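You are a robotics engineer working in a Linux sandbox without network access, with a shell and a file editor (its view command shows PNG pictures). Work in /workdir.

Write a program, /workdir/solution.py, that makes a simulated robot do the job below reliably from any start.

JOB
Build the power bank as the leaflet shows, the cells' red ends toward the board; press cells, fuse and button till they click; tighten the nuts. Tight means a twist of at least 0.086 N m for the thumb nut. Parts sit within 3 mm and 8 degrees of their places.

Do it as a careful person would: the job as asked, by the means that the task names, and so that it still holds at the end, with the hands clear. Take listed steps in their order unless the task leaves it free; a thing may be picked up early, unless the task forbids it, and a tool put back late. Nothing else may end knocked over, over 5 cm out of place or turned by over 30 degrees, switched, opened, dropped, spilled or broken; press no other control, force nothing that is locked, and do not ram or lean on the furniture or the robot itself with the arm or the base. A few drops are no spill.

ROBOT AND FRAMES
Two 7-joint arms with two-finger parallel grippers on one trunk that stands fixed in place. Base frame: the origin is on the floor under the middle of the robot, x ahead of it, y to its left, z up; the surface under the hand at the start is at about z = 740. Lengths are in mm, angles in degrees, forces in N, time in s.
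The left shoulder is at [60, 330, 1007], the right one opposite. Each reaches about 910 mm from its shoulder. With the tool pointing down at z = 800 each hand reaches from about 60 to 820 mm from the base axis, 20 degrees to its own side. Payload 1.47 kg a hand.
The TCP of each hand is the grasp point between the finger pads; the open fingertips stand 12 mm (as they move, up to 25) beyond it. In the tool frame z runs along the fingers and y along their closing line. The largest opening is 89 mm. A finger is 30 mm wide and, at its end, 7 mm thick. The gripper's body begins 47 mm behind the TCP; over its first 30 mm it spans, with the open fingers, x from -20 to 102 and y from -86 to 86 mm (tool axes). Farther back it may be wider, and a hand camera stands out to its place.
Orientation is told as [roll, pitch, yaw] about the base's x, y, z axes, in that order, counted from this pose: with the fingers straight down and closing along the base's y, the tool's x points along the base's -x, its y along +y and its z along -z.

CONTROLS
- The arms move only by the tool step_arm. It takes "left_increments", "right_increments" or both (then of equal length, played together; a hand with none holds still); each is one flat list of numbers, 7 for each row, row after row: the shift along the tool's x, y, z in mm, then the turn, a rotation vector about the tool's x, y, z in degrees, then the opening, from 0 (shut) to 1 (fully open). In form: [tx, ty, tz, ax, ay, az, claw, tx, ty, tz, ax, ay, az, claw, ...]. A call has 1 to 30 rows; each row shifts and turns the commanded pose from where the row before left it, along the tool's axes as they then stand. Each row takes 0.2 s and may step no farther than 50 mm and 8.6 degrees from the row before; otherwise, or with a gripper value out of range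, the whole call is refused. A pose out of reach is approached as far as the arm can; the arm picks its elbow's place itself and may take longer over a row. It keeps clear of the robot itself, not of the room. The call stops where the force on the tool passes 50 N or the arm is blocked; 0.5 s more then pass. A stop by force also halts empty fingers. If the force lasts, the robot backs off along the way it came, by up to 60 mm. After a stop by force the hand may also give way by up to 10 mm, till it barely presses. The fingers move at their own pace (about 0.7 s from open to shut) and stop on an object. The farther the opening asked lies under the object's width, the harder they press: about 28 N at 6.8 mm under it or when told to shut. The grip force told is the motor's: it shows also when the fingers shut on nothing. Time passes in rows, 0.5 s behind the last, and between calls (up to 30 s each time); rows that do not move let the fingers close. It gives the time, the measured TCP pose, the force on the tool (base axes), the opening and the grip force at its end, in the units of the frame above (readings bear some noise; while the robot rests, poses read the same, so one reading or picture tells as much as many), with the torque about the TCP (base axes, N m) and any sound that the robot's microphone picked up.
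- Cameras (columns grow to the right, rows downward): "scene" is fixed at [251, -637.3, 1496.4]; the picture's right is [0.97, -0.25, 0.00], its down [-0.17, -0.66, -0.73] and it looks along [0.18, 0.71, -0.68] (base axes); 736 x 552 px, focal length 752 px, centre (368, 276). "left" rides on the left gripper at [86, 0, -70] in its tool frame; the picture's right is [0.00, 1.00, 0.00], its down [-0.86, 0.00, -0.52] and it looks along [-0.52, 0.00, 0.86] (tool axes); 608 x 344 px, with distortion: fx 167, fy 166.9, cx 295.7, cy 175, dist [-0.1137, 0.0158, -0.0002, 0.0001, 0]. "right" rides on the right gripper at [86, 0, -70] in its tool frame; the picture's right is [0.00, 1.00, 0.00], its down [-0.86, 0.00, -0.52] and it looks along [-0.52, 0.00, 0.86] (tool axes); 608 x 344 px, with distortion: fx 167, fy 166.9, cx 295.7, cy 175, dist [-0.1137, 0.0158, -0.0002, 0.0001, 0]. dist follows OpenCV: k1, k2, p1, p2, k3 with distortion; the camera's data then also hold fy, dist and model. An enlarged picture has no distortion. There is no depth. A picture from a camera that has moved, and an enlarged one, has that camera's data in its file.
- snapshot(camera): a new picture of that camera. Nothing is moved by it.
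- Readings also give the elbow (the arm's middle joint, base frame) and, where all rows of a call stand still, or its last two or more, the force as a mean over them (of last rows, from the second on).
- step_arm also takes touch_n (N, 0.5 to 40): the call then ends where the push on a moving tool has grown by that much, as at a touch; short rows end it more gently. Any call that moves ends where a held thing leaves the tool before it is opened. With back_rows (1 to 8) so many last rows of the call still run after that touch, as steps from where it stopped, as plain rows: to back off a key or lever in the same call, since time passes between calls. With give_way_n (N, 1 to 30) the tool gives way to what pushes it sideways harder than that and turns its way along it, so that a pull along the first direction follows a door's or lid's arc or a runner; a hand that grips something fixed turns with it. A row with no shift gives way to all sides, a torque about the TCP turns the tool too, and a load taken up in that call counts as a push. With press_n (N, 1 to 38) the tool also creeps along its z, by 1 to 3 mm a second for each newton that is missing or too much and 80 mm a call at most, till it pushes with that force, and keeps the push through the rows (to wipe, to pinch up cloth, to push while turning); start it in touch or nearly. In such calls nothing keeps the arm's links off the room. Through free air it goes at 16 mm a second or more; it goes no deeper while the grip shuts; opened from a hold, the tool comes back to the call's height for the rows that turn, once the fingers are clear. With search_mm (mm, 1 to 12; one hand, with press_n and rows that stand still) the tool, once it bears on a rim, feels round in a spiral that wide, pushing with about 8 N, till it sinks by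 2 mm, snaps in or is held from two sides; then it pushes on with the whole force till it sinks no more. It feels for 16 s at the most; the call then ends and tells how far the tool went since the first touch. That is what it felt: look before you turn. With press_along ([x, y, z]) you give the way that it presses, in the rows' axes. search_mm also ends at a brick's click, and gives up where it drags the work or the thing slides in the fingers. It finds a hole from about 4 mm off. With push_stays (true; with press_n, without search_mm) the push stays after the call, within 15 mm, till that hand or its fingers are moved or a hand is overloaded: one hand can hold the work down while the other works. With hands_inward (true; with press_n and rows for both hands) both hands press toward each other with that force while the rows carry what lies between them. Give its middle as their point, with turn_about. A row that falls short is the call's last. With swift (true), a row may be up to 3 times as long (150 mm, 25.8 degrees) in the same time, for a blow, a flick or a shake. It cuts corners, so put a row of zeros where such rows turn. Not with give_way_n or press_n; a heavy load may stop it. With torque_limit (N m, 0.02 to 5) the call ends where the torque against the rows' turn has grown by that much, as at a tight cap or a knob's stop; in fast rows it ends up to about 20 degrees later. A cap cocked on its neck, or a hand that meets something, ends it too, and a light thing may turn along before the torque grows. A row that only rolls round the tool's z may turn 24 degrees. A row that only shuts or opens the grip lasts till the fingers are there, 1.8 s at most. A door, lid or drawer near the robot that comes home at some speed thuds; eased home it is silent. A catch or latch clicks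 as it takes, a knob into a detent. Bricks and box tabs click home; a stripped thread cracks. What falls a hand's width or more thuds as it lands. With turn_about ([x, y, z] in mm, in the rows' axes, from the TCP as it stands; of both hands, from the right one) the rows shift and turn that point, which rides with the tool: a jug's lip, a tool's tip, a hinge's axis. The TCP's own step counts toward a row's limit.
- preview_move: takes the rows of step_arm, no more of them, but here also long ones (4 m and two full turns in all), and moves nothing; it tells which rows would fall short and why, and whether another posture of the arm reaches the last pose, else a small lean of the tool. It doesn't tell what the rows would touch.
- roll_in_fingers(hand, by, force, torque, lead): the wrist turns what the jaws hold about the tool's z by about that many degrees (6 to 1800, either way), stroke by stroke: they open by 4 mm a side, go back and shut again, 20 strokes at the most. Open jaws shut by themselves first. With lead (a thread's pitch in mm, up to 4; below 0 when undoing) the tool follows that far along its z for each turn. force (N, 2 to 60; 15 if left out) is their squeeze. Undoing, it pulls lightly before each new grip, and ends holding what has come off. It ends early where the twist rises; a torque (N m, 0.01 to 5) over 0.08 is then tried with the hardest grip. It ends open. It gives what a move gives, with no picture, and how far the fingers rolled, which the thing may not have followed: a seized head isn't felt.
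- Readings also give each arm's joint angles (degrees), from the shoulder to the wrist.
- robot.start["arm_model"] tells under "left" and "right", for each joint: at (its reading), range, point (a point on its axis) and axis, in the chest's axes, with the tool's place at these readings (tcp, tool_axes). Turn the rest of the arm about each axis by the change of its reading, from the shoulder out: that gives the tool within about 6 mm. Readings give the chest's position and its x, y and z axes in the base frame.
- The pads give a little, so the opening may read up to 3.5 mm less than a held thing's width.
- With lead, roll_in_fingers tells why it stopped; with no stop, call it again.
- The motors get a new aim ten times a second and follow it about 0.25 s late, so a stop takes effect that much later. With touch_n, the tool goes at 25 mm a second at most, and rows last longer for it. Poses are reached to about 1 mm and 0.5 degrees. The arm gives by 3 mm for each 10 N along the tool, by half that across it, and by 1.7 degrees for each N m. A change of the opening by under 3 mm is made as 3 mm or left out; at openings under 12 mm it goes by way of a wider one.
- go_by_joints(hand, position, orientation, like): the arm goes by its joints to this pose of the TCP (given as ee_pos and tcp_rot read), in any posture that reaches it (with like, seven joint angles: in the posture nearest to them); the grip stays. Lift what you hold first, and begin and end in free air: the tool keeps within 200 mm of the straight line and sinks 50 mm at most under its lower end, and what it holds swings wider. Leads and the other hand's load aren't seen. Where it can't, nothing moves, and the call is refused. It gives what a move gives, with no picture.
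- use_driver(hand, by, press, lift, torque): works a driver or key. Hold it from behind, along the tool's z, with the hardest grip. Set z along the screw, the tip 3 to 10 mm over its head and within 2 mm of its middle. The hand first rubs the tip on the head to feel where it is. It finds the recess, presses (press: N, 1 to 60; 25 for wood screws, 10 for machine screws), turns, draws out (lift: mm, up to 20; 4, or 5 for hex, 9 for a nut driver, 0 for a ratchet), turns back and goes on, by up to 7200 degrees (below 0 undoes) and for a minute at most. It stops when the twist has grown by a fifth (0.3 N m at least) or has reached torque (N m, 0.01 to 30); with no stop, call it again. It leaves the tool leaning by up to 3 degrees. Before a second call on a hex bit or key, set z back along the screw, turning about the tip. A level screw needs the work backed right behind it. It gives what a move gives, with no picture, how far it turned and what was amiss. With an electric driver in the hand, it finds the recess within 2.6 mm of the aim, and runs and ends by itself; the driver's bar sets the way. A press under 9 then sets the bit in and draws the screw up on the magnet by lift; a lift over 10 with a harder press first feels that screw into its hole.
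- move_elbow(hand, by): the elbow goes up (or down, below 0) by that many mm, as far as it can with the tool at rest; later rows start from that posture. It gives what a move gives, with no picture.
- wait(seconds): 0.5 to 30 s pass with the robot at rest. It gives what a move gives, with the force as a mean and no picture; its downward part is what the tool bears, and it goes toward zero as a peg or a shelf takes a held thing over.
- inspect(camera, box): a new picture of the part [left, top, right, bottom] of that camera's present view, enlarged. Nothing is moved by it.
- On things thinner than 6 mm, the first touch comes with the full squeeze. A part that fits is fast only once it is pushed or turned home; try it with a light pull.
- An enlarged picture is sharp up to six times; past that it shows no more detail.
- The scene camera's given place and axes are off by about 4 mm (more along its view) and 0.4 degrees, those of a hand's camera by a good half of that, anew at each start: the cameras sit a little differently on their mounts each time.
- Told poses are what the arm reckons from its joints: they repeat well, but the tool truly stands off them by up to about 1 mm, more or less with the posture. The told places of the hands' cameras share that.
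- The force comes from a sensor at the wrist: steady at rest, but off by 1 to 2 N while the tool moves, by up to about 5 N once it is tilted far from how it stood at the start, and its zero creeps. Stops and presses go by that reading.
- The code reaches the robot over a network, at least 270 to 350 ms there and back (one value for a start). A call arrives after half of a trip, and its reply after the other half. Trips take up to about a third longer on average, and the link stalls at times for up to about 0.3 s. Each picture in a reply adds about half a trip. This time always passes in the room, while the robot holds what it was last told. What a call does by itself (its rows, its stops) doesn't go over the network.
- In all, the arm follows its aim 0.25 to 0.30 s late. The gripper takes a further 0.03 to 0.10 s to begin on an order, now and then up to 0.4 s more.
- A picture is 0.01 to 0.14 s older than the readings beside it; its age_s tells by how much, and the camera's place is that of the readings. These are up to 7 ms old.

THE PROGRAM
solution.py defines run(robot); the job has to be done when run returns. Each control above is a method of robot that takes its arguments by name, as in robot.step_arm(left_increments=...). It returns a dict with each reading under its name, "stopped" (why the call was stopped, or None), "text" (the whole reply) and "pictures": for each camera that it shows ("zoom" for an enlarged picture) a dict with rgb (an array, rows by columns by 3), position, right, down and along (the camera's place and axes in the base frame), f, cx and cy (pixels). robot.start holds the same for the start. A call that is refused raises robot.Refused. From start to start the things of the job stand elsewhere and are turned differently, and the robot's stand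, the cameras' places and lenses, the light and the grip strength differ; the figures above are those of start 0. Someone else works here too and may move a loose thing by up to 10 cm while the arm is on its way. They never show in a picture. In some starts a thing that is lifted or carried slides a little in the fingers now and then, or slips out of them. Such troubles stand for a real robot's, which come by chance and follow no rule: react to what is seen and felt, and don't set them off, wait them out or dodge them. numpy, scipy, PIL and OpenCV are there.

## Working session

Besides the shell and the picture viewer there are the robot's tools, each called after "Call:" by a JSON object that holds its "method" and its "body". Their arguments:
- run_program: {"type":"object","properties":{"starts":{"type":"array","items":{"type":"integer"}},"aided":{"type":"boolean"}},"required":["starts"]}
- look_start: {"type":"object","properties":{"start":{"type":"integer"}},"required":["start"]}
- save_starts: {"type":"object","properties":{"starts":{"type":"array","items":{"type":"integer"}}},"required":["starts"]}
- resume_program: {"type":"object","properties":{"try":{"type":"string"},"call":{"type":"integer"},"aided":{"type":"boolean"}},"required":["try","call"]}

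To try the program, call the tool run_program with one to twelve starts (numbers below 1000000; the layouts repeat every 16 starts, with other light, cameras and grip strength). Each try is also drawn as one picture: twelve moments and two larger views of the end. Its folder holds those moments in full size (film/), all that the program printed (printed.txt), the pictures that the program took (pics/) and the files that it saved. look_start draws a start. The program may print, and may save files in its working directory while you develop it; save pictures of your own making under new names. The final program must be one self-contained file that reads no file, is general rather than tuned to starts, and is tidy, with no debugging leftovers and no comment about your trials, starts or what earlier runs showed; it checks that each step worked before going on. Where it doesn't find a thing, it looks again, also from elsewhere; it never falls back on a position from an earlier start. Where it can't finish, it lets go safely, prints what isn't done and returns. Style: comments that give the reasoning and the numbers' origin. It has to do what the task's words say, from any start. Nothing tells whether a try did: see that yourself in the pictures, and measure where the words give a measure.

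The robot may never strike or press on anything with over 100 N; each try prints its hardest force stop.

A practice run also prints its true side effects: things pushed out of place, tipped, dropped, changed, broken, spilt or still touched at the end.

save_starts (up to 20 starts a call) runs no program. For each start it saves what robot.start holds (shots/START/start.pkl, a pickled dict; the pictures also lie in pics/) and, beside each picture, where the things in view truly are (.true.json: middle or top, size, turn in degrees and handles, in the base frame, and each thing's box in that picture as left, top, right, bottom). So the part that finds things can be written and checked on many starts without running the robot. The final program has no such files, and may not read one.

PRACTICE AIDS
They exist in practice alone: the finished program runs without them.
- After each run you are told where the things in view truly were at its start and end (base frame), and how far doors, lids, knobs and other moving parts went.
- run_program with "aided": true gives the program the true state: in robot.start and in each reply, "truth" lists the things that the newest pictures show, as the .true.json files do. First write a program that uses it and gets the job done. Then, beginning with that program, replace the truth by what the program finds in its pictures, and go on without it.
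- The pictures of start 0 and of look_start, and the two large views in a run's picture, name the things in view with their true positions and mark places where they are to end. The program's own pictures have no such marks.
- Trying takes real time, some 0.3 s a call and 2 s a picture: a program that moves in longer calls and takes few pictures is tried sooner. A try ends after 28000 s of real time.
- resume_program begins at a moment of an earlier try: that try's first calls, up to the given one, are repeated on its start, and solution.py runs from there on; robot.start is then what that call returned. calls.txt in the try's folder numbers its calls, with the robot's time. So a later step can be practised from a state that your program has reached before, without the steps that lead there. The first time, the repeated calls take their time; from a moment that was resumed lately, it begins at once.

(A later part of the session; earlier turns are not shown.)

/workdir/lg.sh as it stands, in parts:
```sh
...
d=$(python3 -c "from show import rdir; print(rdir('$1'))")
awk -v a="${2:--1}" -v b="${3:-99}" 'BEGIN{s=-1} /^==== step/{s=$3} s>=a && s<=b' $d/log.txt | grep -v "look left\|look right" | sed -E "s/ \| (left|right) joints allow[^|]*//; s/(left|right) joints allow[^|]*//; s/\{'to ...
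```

Call:
{"method": "run_program", "body": {"starts": [48,49,50,51,53,54,56,57,59,60,61,63]}}

```text
start 48: the program ran to its end; ended at 1076 s after 479 calls; force stops 0; side effects: none; picture: runs/039_start48/film.png
truly, at the start (base frame, mm): contact plate middle [278.0, 135.0, 755.0], turned -90.0 degrees; contact plate middle [278.0, 95.0, 755.0], turned -90.0 degrees; contact plate middle [278.0, 55.0, 755.0], turned -90.0 degrees; cell clamp middle [468.0, 178.0, 744.0], turned 154.0 degrees; cell clamp middle [499.0, -167.0, 744.0], turned 146.0 degrees; circuit board middle [386.0, -135.0, 750.0], turned -142.0 degrees; clear cover middle [523.0, 55.0, 756.0], turned -90.0 degrees; blue cell middle [610.0, 182.0, 749.0], turned -16.0 degrees; blue cell middle [385.0, 272.0, 754.0], turned 108.0 degrees; blue cell middle [224.0, 212.0, 749.0], turned 52.0 degrees; blue cell middle [308.0, 184.0, 749.0], turned -11.0 degrees; orange fuse middle [493.0, -107.0, 743.0], turned -41.0 degrees; red button cap middle [345.0, 64.0, 747.0], turned 132.0 degrees; thumb nut middle [320.0, -108.0, 745.0], turned 75.0 degrees; thumb nut middle [264.0, -138.0, 745.0], turned -120.0 degrees; thumb nut middle [262.0, -61.0, 745.0], turned -178.0 degrees
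truly, at the end (base frame, mm): contact plate middle [408.0, 10.0, 762.0], turned -90.0 degrees; contact plate middle [278.0, 95.0, 755.0], turned -90.0 degrees; contact plate middle [408.0, 81.0, 762.0], turned -90.0 degrees; cell clamp middle [408.0, 45.0, 772.0], turned 90.0 degrees; cell clamp middle [499.0, -167.0, 744.0], turned 146.0 degrees; circuit board middle [408.0, -19.0, 764.0], turned -90.0 degrees; clear cover middle [523.0, 55.0, 756.0], turned -90.0 degrees; blue cell middle [397.0, 45.0, 759.0], turned -90.0 degrees; blue cell middle [385.0, 272.0, 754.0], turned 108.0 degrees; blue cell middle [224.0, 212.0, 749.0], turned 52.0 degrees; blue cell middle [419.0, 45.0, 759.0], turned -90.0 degrees; orange fuse middle [425.0, -19.0, 766.0], turned 90.0 degrees; red button cap middle [408.0, -19.0, 776.0], turned 47.0 degrees; thumb nut middle [320.0, -108.0, 745.0], turned 75.0 degrees; thumb nut middle [264.0, -138.0, 745.0], turned -120.0 degrees; thumb nut middle [262.0, -61.0, 745.0], turned -178.0 degrees
cell: it slipped out of the fingers
cell: it slipped out of the fingers
cell clamp: it slipped out of the fingers
fuse: it slipped out of the fingers
fuse: it slipped out of the fingers
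button cap: it is no longer where it was
button cap: it slipped out of the fingers
The power bank is built.

start 49: the program ran to its end; ended at 849 s after 368 calls; force stops 0; side effects: none; picture: runs/039_start49/film.png
truly, at the start (base frame, mm): contact plate middle [428.0, -15.0, 755.0], turned -90.0 degrees; contact plate middle [428.0, -55.0, 755.0], turned -90.0 degrees; contact plate middle [428.0, -95.0, 755.0], turned -90.0 degrees; cell clamp middle [468.0, -259.0, 744.0], turned 123.0 degrees; cell clamp middle [355.0, -194.0, 744.0], turned 7.0 degrees; circuit board middle [747.0, -258.0, 750.0], turned 26.0 degrees; clear cover middle [673.0, -95.0, 756.0], turned -90.0 degrees; blue cell middle [693.0, 92.0, 749.0], turned 99.0 degrees; blue cell middle [490.0, -55.0, 749.0], turned 80.0 degrees; blue cell middle [530.0, 53.0, 751.0], turned -154.0 degrees; blue cell middle [384.0, 110.0, 749.0], turned -78.0 degrees; orange fuse middle [630.0, -92.0, 743.0], turned 87.0 degrees; red button cap middle [550.0, -305.0, 746.0], turned -113.0 degrees; thumb nut middle [649.0, -225.0, 745.0], turned 90.0 degrees; thumb nut middle [620.0, -340.0, 745.0], turned -78.0 degrees; thumb nut middle [355.0, 0.0, 745.0], turned -25.0 degrees
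truly, at the end (base frame, mm): contact plate middle [428.0, -15.0, 755.0], turned -90.0 degrees; contact plate middle [559.0, -70.0, 762.0], turned -90.0 degrees; contact plate middle [558.0, -141.0, 762.0], turned -90.0 degrees; cell clamp middle [559.0, -106.0, 772.0], turned 90.0 degrees; cell clamp middle [355.0, -194.0, 744.0], turned 7.0 degrees; circuit board middle [559.0, -170.0, 764.0], turned -90.0 degrees; clear cover middle [673.0, -95.0, 756.0], turned -90.0 degrees; blue cell middle [569.0, -106.0, 759.0], turned -90.0 degrees; blue cell middle [478.0, -52.0, 749.0], turned 80.0 degrees; blue cell middle [530.0, 53.0, 751.0], turned -154.0 degrees; blue cell middle [547.0, -106.0, 759.0], turned -90.0 degrees; orange fuse middle [576.0, -170.0, 766.0], turned 90.0 degrees; red button cap middle [559.0, -170.0, 776.0], turned 12.0 degrees; thumb nut middle [649.0, -225.0, 745.0], turned 90.0 degrees; thumb nut middle [620.0, -340.0, 745.0], turned -78.0 degrees; thumb nut middle [355.0, 0.0, 745.0], turned -25.0 degrees
cell: it slipped out of the fingers
cell: it slipped out of the fingers
cell clamp: it slipped out of the fingers
fuse: it slipped out of the fingers
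button cap: it slipped out of the fingers
The power bank is built.

start 50: the program ran to its end; ended at 480 s after 175 calls; force stops 0; side effects: none; picture: runs/039_start50/film.png
truly, at the start (base frame, mm): contact plate middle [378.0, 85.0, 755.0], turned -90.0 degrees; contact plate middle [378.0, 45.0, 755.0], turned -90.0 degrees; contact plate middle [378.0, 5.0, 755.0], turned -90.0 degrees; cell clamp middle [538.0, -150.0, 744.0], turned -114.0 degrees; cell clamp middle [368.0, -191.0, 744.0], turned 167.0 degrees; circuit board middle [397.0, -118.0, 750.0], turned -30.0 degrees; clear cover middle [623.0, 5.0, 756.0], turned -90.0 degrees; blue cell middle [417.0, 144.0, 749.0], turned 33.0 degrees; blue cell middle [338.0, 211.0, 749.0], turned 18.0 degrees; blue cell middle [309.0, 95.0, 749.0], turned -108.0 degrees; blue cell middle [559.0, 205.0, 754.0], turned -90.0 degrees; orange fuse middle [325.0, -124.0, 743.0], turned 0.0 degrees; red button cap middle [608.0, -229.0, 746.0], turned -78.0 degrees; thumb nut middle [326.0, -221.0, 745.0], turned -25.0 degrees; thumb nut middle [515.0, -213.0, 745.0], turned -137.0 degrees; thumb nut middle [465.0, -243.0, 745.0], turned 91.0 degrees
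truly, at the end (base frame, mm): contact plate middle [378.0, 85.0, 755.0], turned -90.0 degrees; contact plate middle [378.0, 45.0, 755.0], turned -90.0 degrees; contact plate middle [378.0, 5.0, 755.0], turned -90.0 degrees; cell clamp middle [538.0, -150.0, 744.0], turned -114.0 degrees; cell clamp middle [368.0, -191.0, 744.0], turned 167.0 degrees; circuit board middle [509.0, -68.0, 773.0], turned -99.0 degrees; clear cover middle [623.0, 5.0, 756.0], turned -90.0 degrees; blue cell middle [417.0, 144.0, 749.0], turned 33.0 degrees; blue cell middle [338.0, 211.0, 749.0], turned 18.0 degrees; blue cell middle [309.0, 95.0, 749.0], turned -108.0 degrees; blue cell middle [559.0, 205.0, 754.0], turned -90.0 degrees; orange fuse middle [325.0, -124.0, 743.0], turned 0.0 degrees; red button cap middle [608.0, -229.0, 746.0], turned -78.0 degrees; thumb nut middle [326.0, -221.0, 745.0], turned -25.0 degrees; thumb nut middle [515.0, -213.0, 745.0], turned -137.0 degrees; thumb nut middle [465.0, -243.0, 745.0], turned 91.0 degrees
circuit board: the fingers did not close on it as they should
circuit board: it slipped out of the fingers
circuit board: the fingers met something on the way down
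circuit board: the fingers met something on the way down
circuit board: the fingers met something on the way down
circuit board: the fingers met something on the way down
circuit board: the fingers met something on the way down
circuit board: the fingers met something on the way down
circuit board: the fingers met something on the way down
circuit board: the fingers met something on the way down
circuit board: the fingers met something on the way down
circuit board: the fingers met something on the way down
circuit board: the fingers met something on the way down
circuit board: the fingers met something on the way down
GAVE UP circuit board the circuit board could not be fitted
Stopped: the circuit board could not be fitted.
Not done: circuit board, fuse, button cap.

start 51: the program ran to its end; ended at 1067 s after 384 calls; force stops 0; side effects: none; picture: runs/039_start51/film.png
truly, at the start (base frame, mm): contact plate middle [278.0, 35.0, 755.0], turned -90.0 degrees; contact plate middle [278.0, -5.0, 755.0], turned -90.0 degrees; contact plate middle [278.0, -45.0, 755.0], turned -90.0 degrees; cell clamp middle [224.0, 167.0, 744.0], turned -142.0 degrees; cell clamp middle [591.0, -187.0, 744.0], turned 66.0 degrees; circuit board middle [336.0, -274.0, 750.0], turned -107.0 degrees; clear cover middle [523.0, -45.0, 756.0], turned -90.0 degrees; blue cell middle [242.0, 84.0, 749.0], turned 176.0 degrees; blue cell middle [258.0, 154.0, 749.0], turned -110.0 degrees; blue cell middle [545.0, 131.0, 749.0], turned -69.0 degrees; blue cell middle [597.0, -97.0, 749.0], turned 39.0 degrees; orange fuse middle [329.0, -58.0, 743.0], turned -177.0 degrees; red button cap middle [329.0, -173.0, 746.0], turned -107.0 degrees; thumb nut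 middle [481.0, -47.0, 745.0], turned -143.0 degrees; thumb nut middle [290.0, -197.0, 745.0], turned 12.0 degrees; thumb nut middle [217.0, 14.0, 745.0], turned -157.0 degrees
truly, at the end (base frame, mm): contact plate middle [409.0, -90.0, 762.0], turned -90.0 degrees; contact plate middle [409.0, 50.0, 762.0], turned -90.0 degrees; contact plate middle [409.0, -20.0, 762.0], turned -90.0 degrees; cell clamp middle [224.0, 167.0, 744.0], turned -142.0 degrees; cell clamp middle [591.0, -187.0, 744.0], turned 66.0 degrees; circuit board middle [336.0, -274.0, 750.0], turned -107.0 degrees; clear cover middle [523.0, -45.0, 756.0], turned -90.0 degrees; blue cell middle [242.0, 84.0, 749.0], turned 176.0 degrees; blue cell middle [258.0, 154.0, 749.0], turned -110.0 degrees; blue cell middle [545.0, 131.0, 749.0], turned -69.0 degrees; blue cell middle [597.0, -97.0, 749.0], turned 39.0 degrees; orange fuse middle [329.0, -58.0, 743.0], turned -177.0 degrees; red button cap middle [329.0, -173.0, 746.0], turned -107.0 degrees; thumb nut middle [481.0, -47.0, 745.0], turned -143.0 degrees; thumb nut middle [290.0, -197.0, 745.0], turned 12.0 degrees; thumb nut middle [217.0, 14.0, 745.0], turned -157.0 degrees
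contact plate: it slipped out of the fingers
contact plate: it slipped out of the fingers
contact plate: it slipped out of the fingers
contact plate: it slipped out of the fingers
contact plate: it slipped out of the fingers
contact plate: the fingers did not close on it as they should
contact plate: it slipped out of the fingers
contact plate: it slipped out of the fingers
The power bank is built.

start 53: the program ran to its end; ended at 1505 s after 620 calls; force stops 0; side effects: none; picture: runs/039_start53/film.png
truly, at the start (base frame, mm): contact plate middle [278.0, 135.0, 755.0], turned -90.0 degrees; contact plate middle [278.0, 95.0, 755.0], turned -90.0 degrees; contact plate middle [278.0, 55.0, 755.0], turned -90.0 degrees; cell clamp middle [588.0, 70.0, 744.0], turned 172.0 degrees; cell clamp middle [622.0, -13.0, 744.0], turned 92.0 degrees; circuit board middle [334.0, -156.0, 750.0], turned 110.0 degrees; clear cover middle [523.0, 55.0, 756.0], turned -90.0 degrees; blue cell middle [571.0, 230.0, 749.0], turned -60.0 degrees; blue cell middle [365.0, 255.0, 754.0], turned -90.0 degrees; blue cell middle [413.0, 255.0, 754.0], turned -90.0 degrees; blue cell middle [242.0, 238.0, 749.0], turned -84.0 degrees; orange fuse middle [540.0, -174.0, 743.0], turned 12.0 degrees; red button cap middle [295.0, -29.0, 746.0], turned -42.0 degrees; thumb nut middle [318.0, -80.0, 745.0], turned -86.0 degrees; thumb nut middle [472.0, -1.0, 745.0], turned 137.0 degrees; thumb nut middle [338.0, 121.0, 745.0], turned 88.0 degrees
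truly, at the end (base frame, mm): contact plate middle [409.0, 10.0, 762.0], turned -90.0 degrees; contact plate middle [408.0, 81.0, 762.0], turned -90.0 degrees; contact plate middle [278.0, 55.0, 755.0], turned -90.0 degrees; cell clamp middle [610.0, -9.0, 744.0], turned -10.0 degrees; cell clamp middle [409.0, 45.0, 772.0], turned -90.0 degrees; circuit board middle [408.0, -19.0, 764.0], turned -90.0 degrees; clear cover middle [523.0, 55.0, 756.0], turned -90.0 degrees; blue cell middle [397.0, 45.0, 759.0], turned -90.0 degrees; blue cell middle [365.0, 255.0, 754.0], turned -90.0 degrees; blue cell middle [413.0, 255.0, 754.0], turned -90.0 degrees; blue cell middle [420.0, 45.0, 759.0], turned -90.0 degrees; orange fuse middle [425.0, -28.0, 767.0], turned -90.0 degrees; red button cap middle [393.0, -31.0, 764.0], turned -81.0 degrees; thumb nut middle [318.0, -80.0, 745.0], turned -86.0 degrees; thumb nut middle [472.0, -1.0, 745.0], turned 137.0 degrees; thumb nut middle [338.0, 121.0, 745.0], turned 88.0 degrees
cell: it slipped out of the fingers
cell: it slipped out of the fingers
cell clamp: it slipped out of the fingers
cell clamp: it would not go into its seat
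fuse: it slipped out of the fingers
fuse: the fingers met something on the way down
fuse: the fingers met something on the way down
fuse: the fingers met something on the way down
fuse: the fingers met something on the way down
fuse: the fingers met something on the way down
fuse: the fingers met something on the way down
fuse: the fingers met something on the way down
fuse: the fingers met something on the way down
fuse: the fingers met something on the way down
fuse: the fingers met something on the way down
fuse: the fingers met something on the way down
fuse: the fingers met something on the way down
fuse: the fingers met something on the way down
GAVE UP fuse the fuse could not be fitted
button cap: it slipped out of the fingers
button cap: the fingers met something on the way down
button cap: the fingers met something on the way down
button cap: the fingers met something on the way down
button cap: the fingers met something on the way down
button cap: the fingers met something on the way down
button cap: the fingers met something on the way down
button cap: the fingers met something on the way down
button cap: the fingers met something on the way down
button cap: the fingers met something on the way down
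GAVE UP button cap dev: time
Stopped: dev: time.
Stopped: the right arm fell short.
Not done: button cap.

start 54: the program ran to its end; ended at 907 s after 339 calls; force stops 0; side effects: none; picture: runs/039_start54/film.png
truly, at the start (base frame, mm): contact plate middle [428.0, 85.0, 755.0], turned -90.0 degrees; contact plate middle [428.0, 45.0, 755.0], turned -90.0 degrees; contact plate middle [428.0, 5.0, 755.0], turned -90.0 degrees; cell clamp middle [488.0, 122.0, 744.0], turned -116.0 degrees; cell clamp middle [460.0, -66.0, 744.0], turned -110.0 degrees; circuit board middle [487.0, -201.0, 750.0], turned -157.0 degrees; clear cover middle [673.0, 5.0, 756.0], turned -90.0 degrees; blue cell middle [368.0, 137.0, 749.0], turned 86.0 degrees; blue cell middle [488.0, 20.0, 749.0], turned 60.0 degrees; blue cell middle [720.0, 165.0, 749.0], turned 19.0 degrees; blue cell middle [692.0, 222.0, 749.0], turned -156.0 degrees; orange fuse middle [736.0, -58.0, 743.0], turned 154.0 degrees; red button cap middle [696.0, -142.0, 746.0], turned 16.0 degrees; thumb nut middle [663.0, -198.0, 745.0], turned 171.0 degrees; thumb nut middle [555.0, -176.0, 745.0], turned -76.0 degrees; thumb nut middle [619.0, 120.0, 745.0], turned 19.0 degrees
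truly, at the end (base frame, mm): contact plate middle [558.0, -39.0, 762.0], turned -90.0 degrees; contact plate middle [559.0, 100.0, 762.0], turned 90.0 degrees; contact plate middle [559.0, 31.0, 762.0], turned -90.0 degrees; cell clamp middle [488.0, 122.0, 744.0], turned -116.0 degrees; cell clamp middle [460.0, -66.0, 744.0], turned -110.0 degrees; circuit board middle [487.0, -201.0, 750.0], turned -157.0 degrees; clear cover middle [673.0, 5.0, 756.0], turned -90.0 degrees; blue cell middle [368.0, 137.0, 749.0], turned 86.0 degrees; blue cell middle [488.0, 20.0, 749.0], turned 60.0 degrees; blue cell middle [720.0, 165.0, 749.0], turned 19.0 degrees; blue cell middle [692.0, 222.0, 749.0], turned -156.0 degrees; orange fuse middle [736.0, -58.0, 743.0], turned 154.0 degrees; red button cap middle [696.0, -142.0, 746.0], turned 16.0 degrees; thumb nut middle [663.0, -198.0, 745.0], turned 171.0 degrees; thumb nut middle [555.0, -176.0, 745.0], turned -76.0 degrees; thumb nut middle [619.0, 120.0, 745.0], turned 19.0 degrees
contact plate: it slipped out of the fingers
contact plate: it is no longer where it was
contact plate: it is no longer where it was
contact plate: it is no longer where it was
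contact plate: it slipped out of the fingers
contact plate: it slipped out of the fingers
contact plate: it slipped out of the fingers
contact plate: the fingers did not close on it as they should
contact plate: it slipped out of the fingers
contact plate: the fingers did not close on it as they should
contact plate: it slipped out of the fingers
The power bank is built.

start 56: the program ran to its end; ended at 852 s after 329 calls; force stops 0; side effects: none; picture: runs/039_start56/film.png
truly, at the start (base frame, mm): contact plate middle [328.0, 35.0, 755.0], turned -90.0 degrees; contact plate middle [328.0, -5.0, 755.0], turned -90.0 degrees; contact plate middle [328.0, -45.0, 755.0], turned -90.0 degrees; cell clamp middle [640.0, -138.0, 744.0], turned 7.0 degrees; cell clamp middle [275.0, -171.0, 744.0], turned 14.0 degrees; circuit board middle [364.0, -216.0, 750.0], turned 132.0 degrees; clear cover middle [573.0, -45.0, 756.0], turned -90.0 degrees; blue cell middle [290.0, 112.0, 749.0], turned 103.0 degrees; blue cell middle [311.0, -90.0, 749.0], turned 151.0 degrees; blue cell middle [608.0, 154.0, 749.0], turned -173.0 degrees; blue cell middle [638.0, 108.0, 749.0], turned 174.0 degrees; orange fuse middle [659.0, -25.0, 743.0], turned 105.0 degrees; red button cap middle [351.0, -150.0, 746.0], turned -21.0 degrees; thumb nut middle [470.0, -215.0, 745.0], turned -114.0 degrees; thumb nut middle [294.0, -241.0, 745.0], turned -77.0 degrees; thumb nut middle [387.0, 22.0, 745.0], turned 96.0 degrees
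truly, at the end (base frame, mm): contact plate middle [328.0, 35.0, 755.0], turned -90.0 degrees; contact plate middle [328.0, -5.0, 755.0], turned -90.0 degrees; contact plate middle [328.0, -45.0, 755.0], turned -90.0 degrees; cell clamp middle [640.0, -138.0, 744.0], turned 7.0 degrees; cell clamp middle [275.0, -171.0, 744.0], turned 14.0 degrees; circuit board middle [458.0, -119.0, 764.0], turned -90.0 degrees; clear cover middle [573.0, -45.0, 756.0], turned -90.0 degrees; blue cell middle [290.0, 112.0, 749.0], turned 103.0 degrees; blue cell middle [311.0, -90.0, 749.0], turned 151.0 degrees; blue cell middle [608.0, 154.0, 749.0], turned -173.0 degrees; blue cell middle [638.0, 108.0, 749.0], turned 174.0 degrees; orange fuse middle [475.0, -120.0, 766.0], turned -90.0 degrees; red button cap middle [458.0, -119.0, 776.0], turned -79.0 degrees; thumb nut middle [470.0, -215.0, 745.0], turned -114.0 degrees; thumb nut middle [294.0, -241.0, 745.0], turned -77.0 degrees; thumb nut middle [387.0, 22.0, 745.0], turned 96.0 degrees
circuit board: it slipped out of the fingers
fuse: it slipped out of the fingers
fuse: it slipped out of the fingers
button cap: it slipped out of the fingers
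button cap: it slipped out of the fingers
button cap: the fingers did not close on it as they should
The power bank is built.

start 57: the program ran to its end; ended at 1346 s after 460 calls; force stops 0; side effects: none; picture: runs/039_start57/film.png
truly, at the start (base frame, mm): contact plate middle [328.0, 135.0, 755.0], turned -90.0 degrees; contact plate middle [328.0, 95.0, 755.0], turned -90.0 degrees; contact plate middle [328.0, 55.0, 755.0], turned -90.0 degrees; cell clamp middle [655.0, 15.0, 744.0], turned -23.0 degrees; cell clamp middle [379.0, 10.0, 744.0], turned 36.0 degrees; circuit board middle [311.0, -118.0, 750.0], turned 119.0 degrees; clear cover middle [573.0, 55.0, 756.0], turned -90.0 degrees; blue cell middle [340.0, -48.0, 749.0], turned 180.0 degrees; blue cell middle [313.0, 253.0, 749.0], turned -91.0 degrees; blue cell middle [630.0, 140.0, 749.0], turned -82.0 degrees; blue cell middle [615.0, 233.0, 749.0], turned -24.0 degrees; orange fuse middle [548.0, -89.0, 743.0], turned -21.0 degrees; red button cap middle [400.0, -181.0, 746.0], turned -40.0 degrees; thumb nut middle [378.0, 101.0, 745.0], turned -30.0 degrees; thumb nut middle [263.0, 80.0, 745.0], turned -120.0 degrees; thumb nut middle [374.0, 177.0, 745.0], turned 74.0 degrees
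truly, at the end (base frame, mm): contact plate middle [461.0, 27.0, 761.0], turned 140.0 degrees; contact plate middle [461.0, 139.0, 763.0], turned 0.0 degrees; contact plate middle [464.0, 80.0, 774.0], turned -91.0 degrees; cell clamp middle [655.0, 15.0, 744.0], turned -23.0 degrees; cell clamp middle [379.0, 10.0, 744.0], turned 36.0 degrees; circuit board middle [311.0, -118.0, 750.0], turned 119.0 degrees; clear cover middle [573.0, 55.0, 756.0], turned -90.0 degrees; blue cell middle [340.0, -48.0, 749.0], turned 180.0 degrees; blue cell middle [313.0, 253.0, 749.0], turned -91.0 degrees; blue cell middle [630.0, 140.0, 749.0], turned -82.0 degrees; blue cell middle [615.0, 233.0, 749.0], turned -24.0 degrees; orange fuse middle [548.0, -89.0, 743.0], turned -21.0 degrees; red button cap middle [400.0, -181.0, 746.0], turned -40.0 degrees; thumb nut middle [378.0, 101.0, 745.0], turned -30.0 degrees; thumb nut middle [263.0, 80.0, 745.0], turned -120.0 degrees; thumb nut middle [374.0, 177.0, 745.0], turned 74.0 degrees
contact plate: it slipped out of the fingers
contact plate: the fingers met something on the way down
contact plate: the fingers met something on the way down
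contact plate: the fingers met something on the way down
contact plate: the fingers met something on the way down
contact plate: the fingers met something on the way down
contact plate: the fingers met something on the way down
contact plate: the fingers met something on the way down
contact plate: the fingers met something on the way down
contact plate: the fingers met something on the way down
contact plate: the fingers met something on the way down
contact plate: the fingers met something on the way down
contact plate: it is no longer where it was
contact plate: it is no longer where it was
GAVE UP contact plate the contact plate could not be fitted
contact plate: it slipped out of the fingers
contact plate: it slipped out of the fingers
contact plate: it slipped out of the fingers
contact plate: the fingers met something on the way down
contact plate: it is no longer where it was
contact plate: it is no longer where it was
contact plate: it is no longer where it was
contact plate: it is no longer where it was
contact plate: the fingers met something on the way down
contact plate: it is no longer where it was
contact plate: it is no longer where it was
contact plate: it is no longer where it was
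contact plate: it is no longer where it was
GAVE UP contact plate the contact plate could not be fitted
contact plate: it slipped out of the fingers
contact plate: the fingers met something on the way down
contact plate: the fingers met something on the way down
contact plate: the fingers met something on the way down
contact plate: the fingers met something on the way down
contact plate: the fingers met something on the way down
contact plate: the fingers met something on the way down
contact plate: the fingers met something on the way down
contact plate: the fingers met something on the way down
contact plate: the fingers met something on the way down
contact plate: the fingers met something on the way down
contact plate: the fingers met something on the way down
contact plate: the fingers met something on the way down
contact plate: the fingers met something on the way down
GAVE UP contact plate the contact plate could not be fitted
The power bank is built.

start 59: the program ran to its end; ended at 650 s after 267 calls; force stops 0; side effects: none; picture: runs/039_start59/film.png
truly, at the start (base frame, mm): contact plate middle [328.0, 185.0, 755.0], turned -90.0 degrees; contact plate middle [328.0, 145.0, 755.0], turned -90.0 degrees; contact plate middle [328.0, 105.0, 755.0], turned -90.0 degrees; cell clamp middle [382.0, -5.0, 744.0], turned 17.0 degrees; cell clamp middle [271.0, 249.0, 744.0], turned 18.0 degrees; circuit board middle [560.0, -64.0, 750.0], turned 97.0 degrees; clear cover middle [573.0, 105.0, 756.0], turned -90.0 degrees; blue cell middle [413.0, 276.0, 754.0], turned -95.0 degrees; blue cell middle [312.0, 262.0, 749.0], turned 50.0 degrees; blue cell middle [582.0, 330.0, 749.0], turned 175.0 degrees; blue cell middle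 [609.0, 285.0, 749.0], turned 1.0 degrees; orange fuse middle [298.0, 53.0, 743.0], turned 81.0 degrees; red button cap middle [442.0, -78.0, 746.0], turned -69.0 degrees; thumb nut middle [356.0, 60.0, 745.0], turned 104.0 degrees; thumb nut middle [589.0, -131.0, 745.0], turned 155.0 degrees; thumb nut middle [533.0, 134.0, 745.0], turned 172.0 degrees
truly, at the end (base frame, mm): contact plate middle [328.0, 185.0, 755.0], turned -90.0 degrees; contact plate middle [328.0, 145.0, 755.0], turned -90.0 degrees; contact plate middle [328.0, 105.0, 755.0], turned -90.0 degrees; cell clamp middle [382.0, -5.0, 744.0], turned 17.0 degrees; cell clamp middle [271.0, 249.0, 744.0], turned 18.0 degrees; circuit board middle [458.0, 30.0, 764.0], turned -90.0 degrees; clear cover middle [573.0, 105.0, 756.0], turned -90.0 degrees; blue cell middle [413.0, 276.0, 754.0], turned -95.0 degrees; blue cell middle [312.0, 262.0, 749.0], turned 50.0 degrees; blue cell middle [582.0, 330.0, 749.0], turned 175.0 degrees; blue cell middle [609.0, 285.0, 749.0], turned 1.0 degrees; orange fuse middle [475.0, 29.0, 766.0], turned -90.0 degrees; red button cap middle [458.0, 30.0, 776.0], turned -19.0 degrees; thumb nut middle [356.0, 60.0, 745.0], turned 104.0 degrees; thumb nut middle [589.0, -131.0, 745.0], turned 155.0 degrees; thumb nut middle [533.0, 134.0, 745.0], turned 172.0 degrees
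circuit board: it slipped out of the fingers
fuse: it slipped out of the fingers
fuse: the fingers met something on the way down
fuse: it slipped out of the fingers
button cap: it slipped out of the fingers
button cap: it slipped out of the fingers
The power bank is built.

start 60: the program ran to its end; ended at 1397 s after 496 calls; force stops 0; side effects: none; picture: runs/039_start60/film.png
truly, at the start (base frame, mm): contact plate middle [278.0, 85.0, 755.0], turned -90.0 degrees; contact plate middle [278.0, 45.0, 755.0], turned -90.0 degrees; contact plate middle [278.0, 5.0, 755.0], turned -90.0 degrees; cell clamp middle [598.0, 10.0, 744.0], turned -127.0 degrees; cell clamp middle [379.0, -205.0, 744.0], turned 156.0 degrees; circuit board middle [311.0, -84.0, 750.0], turned -124.0 degrees; clear cover middle [523.0, 5.0, 756.0], turned -90.0 degrees; blue cell middle [582.0, 122.0, 749.0], turned -85.0 degrees; blue cell middle [335.0, -172.0, 749.0], turned -89.0 degrees; blue cell middle [303.0, 145.0, 752.0], turned -82.0 degrees; blue cell middle [242.0, 224.0, 749.0], turned -68.0 degrees; orange fuse middle [452.0, -226.0, 743.0], turned -113.0 degrees; red button cap middle [617.0, -44.0, 746.0], turned 179.0 degrees; thumb nut middle [214.0, -37.0, 745.0], turned 122.0 degrees; thumb nut middle [242.0, 159.0, 745.0], turned -151.0 degrees; thumb nut middle [237.0, -169.0, 745.0], turned 164.0 degrees
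truly, at the end (base frame, mm): contact plate middle [411.0, -73.0, 760.0], turned -58.0 degrees; contact plate middle [409.0, 47.0, 761.0], turned -112.0 degrees; contact plate middle [409.0, 100.0, 762.0], turned 90.0 degrees; cell clamp middle [598.0, 10.0, 744.0], turned -127.0 degrees; cell clamp middle [379.0, -205.0, 744.0], turned 156.0 degrees; circuit board middle [311.0, -84.0, 750.0], turned -124.0 degrees; clear cover middle [525.0, 5.0, 756.0], turned -90.0 degrees; blue cell middle [582.0, 122.0, 749.0], turned -85.0 degrees; blue cell middle [335.0, -172.0, 749.0], turned -89.0 degrees; blue cell middle [301.0, 145.0, 752.0], turned -82.0 degrees; blue cell middle [242.0, 224.0, 749.0], turned -68.0 degrees; orange fuse middle [452.0, -226.0, 743.0], turned -113.0 degrees; red button cap middle [617.0, -44.0, 746.0], turned 179.0 degrees; thumb nut middle [214.0, -37.0, 745.0], turned 122.0 degrees; thumb nut middle [242.0, 159.0, 745.0], turned -151.0 degrees; thumb nut middle [237.0, -169.0, 745.0], turned 164.0 degrees
contact plate: it slipped out of the fingers
contact plate: the fingers met something on the way down
contact plate: the fingers met something on the way down
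contact plate: the fingers met something on the way down
contact plate: the right arm stopped: stopped in row 1 (right hand): the held thing left the tool; the commanded pose is now the measured one
contact plate: the fingers met something on the way down
contact plate: the fingers met something on the way down
contact plate: the fingers met something on the way down
contact plate: the fingers met something on the way down
contact plate: the fingers met something on the way down
contact plate: the fingers met something on the way down
contact plate: the fingers met something on the way down
contact plate: the fingers met something on the way down
contact plate: the fingers met something on the way down
GAVE UP contact plate the contact plate could not be fitted
contact plate: it slipped out of the fingers
contact plate: it slipped out of the fingers
contact plate: the fingers met something on the way down
contact plate: the fingers met something on the way down
contact plate: the fingers met something on the way down
contact plate: the fingers met something on the way down
contact plate: the fingers met something on the way down
contact plate: the fingers met something on the way down
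contact plate: the fingers met something on the way down
contact plate: the fingers met something on the way down
contact plate: the fingers met something on the way down
contact plate: the fingers met something on the way down
GAVE UP contact plate the contact plate could not be fitted
contact plate: it slipped out of the fingers
contact plate: it slipped out of the fingers
The power bank is built.

start 61: the program ran to its end; ended at 1185 s after 483 calls; force stops 0; side effects: none; picture: runs/039_start61/film.png
truly, at the start (base frame, mm): contact plate middle [428.0, 35.0, 755.0], turned -90.0 degrees; contact plate middle [428.0, -5.0, 755.0], turned -90.0 degrees; contact plate middle [428.0, -45.0, 755.0], turned -90.0 degrees; cell clamp middle [620.0, 83.0, 744.0], turned 158.0 degrees; cell clamp middle [487.0, -41.0, 744.0], turned -167.0 degrees; circuit board middle [572.0, -241.0, 750.0], turned -96.0 degrees; clear cover middle [673.0, -45.0, 756.0], turned -90.0 degrees; blue cell middle [374.0, 122.0, 749.0], turned 66.0 degrees; blue cell middle [368.0, 14.0, 749.0], turned 98.0 degrees; blue cell middle [671.0, 154.0, 749.0], turned -117.0 degrees; blue cell middle [755.0, 4.0, 749.0], turned -107.0 degrees; orange fuse middle [609.0, -24.0, 745.0], turned 45.0 degrees; red button cap middle [744.0, -88.0, 746.0], turned -104.0 degrees; thumb nut middle [693.0, -296.0, 745.0], turned 168.0 degrees; thumb nut middle [632.0, -199.0, 745.0], turned -155.0 degrees; thumb nut middle [434.0, -122.0, 745.0], turned 43.0 degrees
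truly, at the end (base frame, mm): contact plate middle [558.0, 50.0, 762.0], turned 90.0 degrees; contact plate middle [558.0, -90.0, 762.0], turned -90.0 degrees; contact plate middle [558.0, -20.0, 762.0], turned 90.0 degrees; cell clamp middle [620.0, 83.0, 744.0], turned 158.0 degrees; cell clamp middle [487.0, -41.0, 744.0], turned -167.0 degrees; circuit board middle [572.0, -241.0, 750.0], turned -96.0 degrees; clear cover middle [673.0, -45.0, 756.0], turned -90.0 degrees; blue cell middle [374.0, 122.0, 749.0], turned 66.0 degrees; blue cell middle [368.0, 14.0, 749.0], turned 98.0 degrees; blue cell middle [671.0, 154.0, 749.0], turned -117.0 degrees; blue cell middle [755.0, 4.0, 749.0], turned -107.0 degrees; orange fuse middle [609.0, -24.0, 745.0], turned 45.0 degrees; red button cap middle [744.0, -88.0, 746.0], turned -104.0 degrees; thumb nut middle [693.0, -296.0, 745.0], turned 168.0 degrees; thumb nut middle [632.0, -199.0, 745.0], turned -155.0 degrees; thumb nut middle [434.0, -122.0, 745.0], turned 43.0 degrees
contact plate: it slipped out of the fingers
contact plate: it slipped out of the fingers
contact plate: it would not go into its seat
contact plate: it slipped out of the fingers
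contact plate: the fingers did not close on it as they should
contact plate: it slipped out of the fingers
contact plate: it slipped out of the fingers
contact plate: it slipped out of the fingers
The power bank is built.

start 63: the program ran to its end; ended at 1143 s after 522 calls; force stops 0; side effects: none; picture: runs/039_start63/film.png
truly, at the start (base frame, mm): contact plate middle [278.0, 185.0, 755.0], turned -90.0 degrees; contact plate middle [278.0, 145.0, 755.0], turned -90.0 degrees; contact plate middle [278.0, 105.0, 755.0], turned -90.0 degrees; cell clamp middle [406.0, -83.0, 744.0], turned -111.0 degrees; cell clamp middle [242.0, -119.0, 744.0], turned -70.0 degrees; circuit board middle [596.0, 44.0, 750.0], turned 21.0 degrees; clear cover middle [523.0, 105.0, 756.0], turned -90.0 degrees; blue cell middle [228.0, 125.0, 749.0], turned -89.0 degrees; blue cell middle [235.0, 277.0, 749.0], turned 53.0 degrees; blue cell middle [459.0, 283.0, 754.0], turned -93.0 degrees; blue cell middle [529.0, 284.0, 749.0], turned 39.0 degrees; orange fuse middle [335.0, -133.0, 743.0], turned -154.0 degrees; red button cap middle [353.0, 12.0, 746.0], turned -26.0 degrees; thumb nut middle [238.0, 22.0, 745.0], turned 31.0 degrees; thumb nut middle [355.0, 94.0, 745.0], turned -93.0 degrees; thumb nut middle [609.0, -64.0, 745.0], turned -70.0 degrees
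truly, at the end (base frame, mm): contact plate middle [278.0, 185.0, 755.0], turned -90.0 degrees; contact plate middle [408.0, 60.0, 762.0], turned -90.0 degrees; contact plate middle [408.0, 130.0, 762.0], turned -90.0 degrees; cell clamp middle [406.0, -83.0, 744.0], turned -111.0 degrees; cell clamp middle [409.0, 95.0, 772.0], turned -90.0 degrees; circuit board middle [409.0, 31.0, 764.0], turned -90.0 degrees; clear cover middle [523.0, 105.0, 756.0], turned -90.0 degrees; blue cell middle [397.0, 95.0, 759.0], turned -90.0 degrees; blue cell middle [235.0, 277.0, 749.0], turned 53.0 degrees; blue cell middle [459.0, 283.0, 754.0], turned -93.0 degrees; blue cell middle [420.0, 95.0, 759.0], turned -90.0 degrees; orange fuse middle [484.0, 155.0, 749.0], turned 113.0 degrees; red button cap middle [353.0, 12.0, 746.0], turned -26.0 degrees; thumb nut middle [238.0, 22.0, 745.0], turned 31.0 degrees; thumb nut middle [339.0, 42.0, 745.0], turned -90.0 degrees; thumb nut middle [609.0, -64.0, 745.0], turned -70.0 degrees
cell: it slipped out of the fingers
cell: it slipped out of the fingers
cell clamp: it slipped out of the fingers
fuse: it slipped out of the fingers
GAVE UP fuse no fuse was found
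button cap: the fingers met something on the way down
button cap: the fingers met something on the way down
button cap: the fingers met something on the way down
button cap: the fingers met something on the way down
button cap: the fingers met something on the way down
button cap: the fingers met something on the way down
button cap: the fingers met something on the way down
button cap: the fingers met something on the way down
button cap: the fingers met something on the way down
button cap: the fingers met something on the way down
button cap: the fingers met something on the way down
button cap: the fingers met something on the way down
button cap: the fingers met something on the way down
button cap: the fingers met something on the way down
GAVE UP button cap the button cap could not be fitted
The power bank is built.
```

```bash
cd /workdir; grep -nE "====|INJECTED|SETBACK|GAVE|@ plan|@ measure|@ spot|@ lowered|@ set down|@ drag|TOUCH" runs/039_start63/log.txt | sed -E "s/(left|right) joints allow[^|]*//" | cut -c1-190 | awk 'BEGIN{p=""}{k=$0; sub(/^[0-9]+:/,"",k); sub(/\[d[0-9]+\]/,"",k); if(k!=p)print; p=k}' | sed -n '/INJECTED DROP fuse/,$p' | head -90
```

```text
356:INJECTED DROP fuse 31.47 [413.13  30.59 838.34]
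357:  @ SETBACK it slipped out of the fingers 
362:  @ spot fuse [426.15  32.05 768.32   0.     0.   -90.06] 0.72 [d065]
379:  @ spot fuse [426.5   31.49 765.55  -1.13  -2.27 -90.16] 0.61 [d067]
385:  @ spot fuse [ 427.89 -202.09  764.56   72.33   64.3    64.3 ] 0.19 [d069]
387:  @ spot fuse [ 423.67 -218.86  742.38   69.26   69.32   69.32] 0.32 [d071]
389:  @ spot fuse [ 434.79 -181.63  742.34   17.07 -118.48 -118.48] 0.23 [d073]
391:  @ spot fuse [ 423.68 -227.64  742.39   69.31   69.25   69.24] 0.28 [d075]
398:  @ spot fuse [ 271.85 -352.15  742.21   89.79   -7.17   -7.18] 0.28 [d077]
400:  @ spot fuse [ 289.11 -299.5   742.26   43.46  -99.36  -99.36] 0.27 [d079]
406:  @ spot fuse [ 427.82 -241.91  770.29   69.42   69.06   69.06] 0.28 [d081]
408:  @ spot fuse [ 427.92 -229.35  767.67   69.05   69.63   69.63] 0.3 [d083]
410:  @ spot fuse [ 426.4  -274.5   768.33   55.77   57.03   76.11] 0.34 [d085]
412:  @ spot fuse [ 427.6  -295.99  767.48   69.24   69.34   69.34] 0.3 [d087]
419:  @ spot fuse [ 589.23 -381.25  768.27    0.61 -127.   -127.  ] 0.27 [d089]
421:  @ spot fuse [ 579.77 -381.3   768.21    0.52 -127.04 -127.05] 0.28 [d091]
423:  @ spot fuse [ 596.13 -381.25  768.24    0.2   127.19  127.2 ] 0.26 [d093]
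425:  @ spot fuse [ 609.84 -381.2   768.03    1.63 -126.53 -126.53] 0.27 [d095]
431:  @ spot fuse [ 426.54 -357.6   767.14   69.35   69.18   69.18] 0.33 [d097]
433:  @ spot fuse [ 417.41 -339.86  742.46   69.4   -69.1   -69.09] 0.22 [d099]
435:  @ spot fuse [ 417.27 -324.56  742.57   69.25   69.34   69.34] 0.18 [d101]
437:  @ spot fuse [ 417.31 -304.96  742.44   69.51   68.93   68.93] 0.18 [d103]
454:  @ spot fuse [425.19  30.83 775.83  -0.     0.   -89.91] 0.62 [d105]
460:  @ spot fuse [486.7  156.52 742.67  78.21 -53.05 -53.03] 0.29 [d107]
466:  @ spot fuse [487.85 156.59 742.4   78.46 -52.49 -52.49] 0.81 [d109]
472:  @ spot fuse [486.23 156.61 742.27  52.39  90.72  90.73] 0.29 [d111]
478:  @ spot fuse [427.07  32.76 772.82   7.49  -6.14 -89.8 ] 0.68 [d113]
484:  @ spot fuse [ 428.23 -370.1   765.69   63.56   77.52   77.52] 0.24 [d115]
486:  @ spot fuse [ 428.13 -353.01  770.44   53.87   56.92   74.46] 0.33 [d117]
488:  @ spot fuse [ 427.86 -336.24  768.07   69.33   69.21   69.21] 0.21 [d119]
490:  @ spot fuse [ 427.82 -330.    768.15   69.07   69.62   69.62] 0.22 [d121]
500:  @ spot fuse [ 445.85 -380.51  767.42   90.     -0.57   -0.57] 0.3 [d123]
502:  @ spot fuse [ 426.37 -369.31  764.39   62.37   79.09   79.09] 0.31 [d125]
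504:  @ spot fuse [ 432.01 -372.36  742.34   61.7    79.96   79.96] 0.28 [d127]
506:  @ spot fuse [ 421.81 -351.    751.85   74.85   59.79   59.79] 0.29 [d129]
516:  @ spot fuse [ 627.12 -373.31  742.44   57.62  -84.93  -84.93] 0.21 [d131]
518:  @ spot fuse [ 625.03 -375.78  742.4    51.5   -91.65  -91.65] 0.2 [d133]
520:  @ spot fuse [ 628.99 -360.79  742.51   69.66  -68.69  -68.69] 0.23 [d135]
522:  @ spot fuse [ 629.05 -345.31  742.45   69.28  -69.27  -69.28] 0.2 [d137]
539:  @ spot fuse [426.08  32.32 768.1   -0.     0.   -90.1 ] 0.71 [d139]
545:  @ spot fuse [ 427.99 -366.58  766.85   68.03   71.19   71.19] 0.24 [d141]
547:  @ spot fuse [ 420.3  -357.22  742.45   61.84   79.78   79.78] 0.19 [d143]
549:  @ spot fuse [ 418.23 -338.86  742.54   69.65   68.71   68.71] 0.25 [d145]
551:  @ spot fuse [ 418.25 -326.67  742.38   69.62   68.75   68.75] 0.24 [d147]
557:  @ spot fuse [ 626.51 -374.55  742.45   53.42  -89.63  -89.63] 0.23 [d149]
559:  @ spot fuse [ 629.23 -367.35  742.35   61.26  -80.51  -80.51] 0.2 [d151]
561:  @ spot fuse [ 628.46 -349.44  742.42   69.22  -69.35  -69.36] 0.18 [d153]
563:  @ spot fuse [ 539.02 -379.86  742.38    2.61 -126.08 -126.09] 0.24 [d155]
569:  @ spot fuse [ 426.41 -373.38  768.69   70.8    66.86   66.86] 0.31 [d157]
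571:  @ spot fuse [ 419.3  -370.69  742.4    49.48   93.69   93.69] 0.3 [d159]
573:  @ spot fuse [ 415.38 -344.58  742.34   69.51   68.93   68.93] 0.49 [d161]
575:  @ spot fuse [ 415.46 -327.36  742.47   69.42   69.06   69.06] 0.58 [d163]
585:GAVE UP no fuse was found
586:==== step 6 button cap call 379 t841.2 cpu 202
593:  @ spot button cap [352.76  12.46 746.26 113.22 -25.49 113.22] 0.74 [d165]
595:  @ plan right turn 11.88 16.2 [338.75  19.11 769.46] -25.38 [d167]
599:  @ measure [352.86  12.36 746.66 113.03 -25.88 112.91] [352.87  12.35 746.66 113.03 -25.91 112.89] 0.92 0.93 [d168]
600:  @ plan right turn 11.97 16.2 [338.94  19.08 769.88] -25.82 [d169]
602:#387 t864.6 r 14 {'touch_n': 3} [338.2, 18.3, 775.9] [0.1, 0.0, -25.5] F [-0.4, 0.5, 0.7] w 16.1 J3 31 J7 -91 | stopped in row 12 (right hand): TOUCH
603:  @ SETBACK the fingers met something on the way down 
611:  @ spot button cap [352.51  12.69 746.08 113.22 -25.48 113.23] 0.74 [d170]
613:  @ plan right shift 12.82 25.0 [346.52   0.04 772.31] -115.37 [d172]
617:  @ measure [352.61  12.43 746.6  112.95 -25.88 112.96] [352.61  12.4  746.6  112.98 -25.84 112.99] 0.9 0.94 [d173]
618:  @ plan right shift 12.82 25.0 [346.52  -0.21 772.83] -115.77 [d174]
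620:#396 t883.9 r 13 {'touch_n': 3} [345.7, -1.3, 784.7] [0.1, -0.1, -115.8] F [-1.3, 0.8, 0.9] w 24.4 J3 30 J7 -5 | stopped in row 9 (right hand): TOUCH
621:  @ SETBACK the fingers met something on the way down 
629:  @ spot button cap [352.81  12.43 746.27 113.42 -25.19 113.42] 0.75 [d175]
631:  @ plan right shift 15.21 21.6 [352.81  12.43 772.5 ] -115.04 [d177]
635:  @ measure [352.93  12.39 746.48 112.83 -26.04 112.87] [352.94  12.39 746.48 112.81 -26.06 112.85] 0.92 0.94 [d178]
636:  @ plan right shift 15.01 21.6 [352.93  12.39 772.71] -116.02 [d179]
638:#405 t900.9 r 13 {'touch_n': 3} [353.4, 11.1, 784.8] [0.2, 0.1, -116.0] F [-0.1, 0.4, 0.7] w 21.6 J3 29 J7 -4 | stopped in row 9 (right hand): TOUCH
639:  @ SETBACK the fingers met something on the way down 
647:  @ spot button cap [352.71  12.51 746.11 -19.93 -88.39 -19.93] 0.75 [d180]
649:  @ plan right shift 17.11 19.2 [352.7   12.51 772.34] -115.42 [d182]
653:  @ measure [352.75  12.51 746.7  -20.58 -88.27 -20.59] [352.79  12.48 746.7  -20.57 -88.27 -20.57] 0.88 0.93 [d183]
654:  @ plan right shift 17.11 19.2 [352.79  12.48 772.92] -116.23 [d184]
656:#414 t918.0 r 13 {'touch_n': 3} [353.1, 11.2, 785.2] [-0.1, -0.1, -116.2] F [-0.1, 0.3, 0.9] w 19.1 J3 29 J7 -4 | stopped in row 9 (right hand): TOUCH
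657:  @ SETBACK the fingers met something on the way down 
665:  @ spot button cap [353.    12.42 746.39 113.55 -25.01 113.53] 0.66 [d185]
667:  @ plan right shift 17.74 16.2 [353.    12.41 769.59] 155.16 [d187]
671:  @ measure [352.99  12.66 746.83 113.28 -25.41 113.27] [352.92  12.71 746.83 113.27 -25.42 113.26] 0.74 0.84 [d188]
672:  @ plan right shift 17.95 18.6 [352.92  12.71 770.03] 154.7 [d189]
676:#425 t940.0 r 14 {'touch_n': 3} [352.7, 12.0, 784.9] [-0.2, -0.1, 154.7] F [-0.3, -0.6, 1.6] w 18.4 J3 24 J7 83 | stopped in row 10 (right hand): TOUCH
677:  @ SETBACK the fingers met something on the way down 
685:  @ spot button cap [352.77  12.43 746.29 113.16 -25.57 113.16] 0.74 [d190]
687:  @ plan right shift 15.08 21.6 [346.75  -0.21 772.52] -115.47 [d192]
691:  @ measure [352.85  12.38 746.46 112.69 -26.26 112.7 ] [352.86  12.37 746.46 112.68 -26.29 112.69] 0.91 0.94 [d193]
692:  @ plan right shift 15.28 21.6 [346.66  -0.18 772.69] -116.27 [d194]
694:#434 t958.9 r 13 {'touch_n': 3} [346.6, -1.8, 784.9] [0.0, -0.1, -116.1] F [-1.0, 0.0, 1.2] w 21.2 J3 24 J7 -8 | stopped in row 9 (right hand): TOUCH
695:  @ SETBACK the fingers met something on the way down 
```

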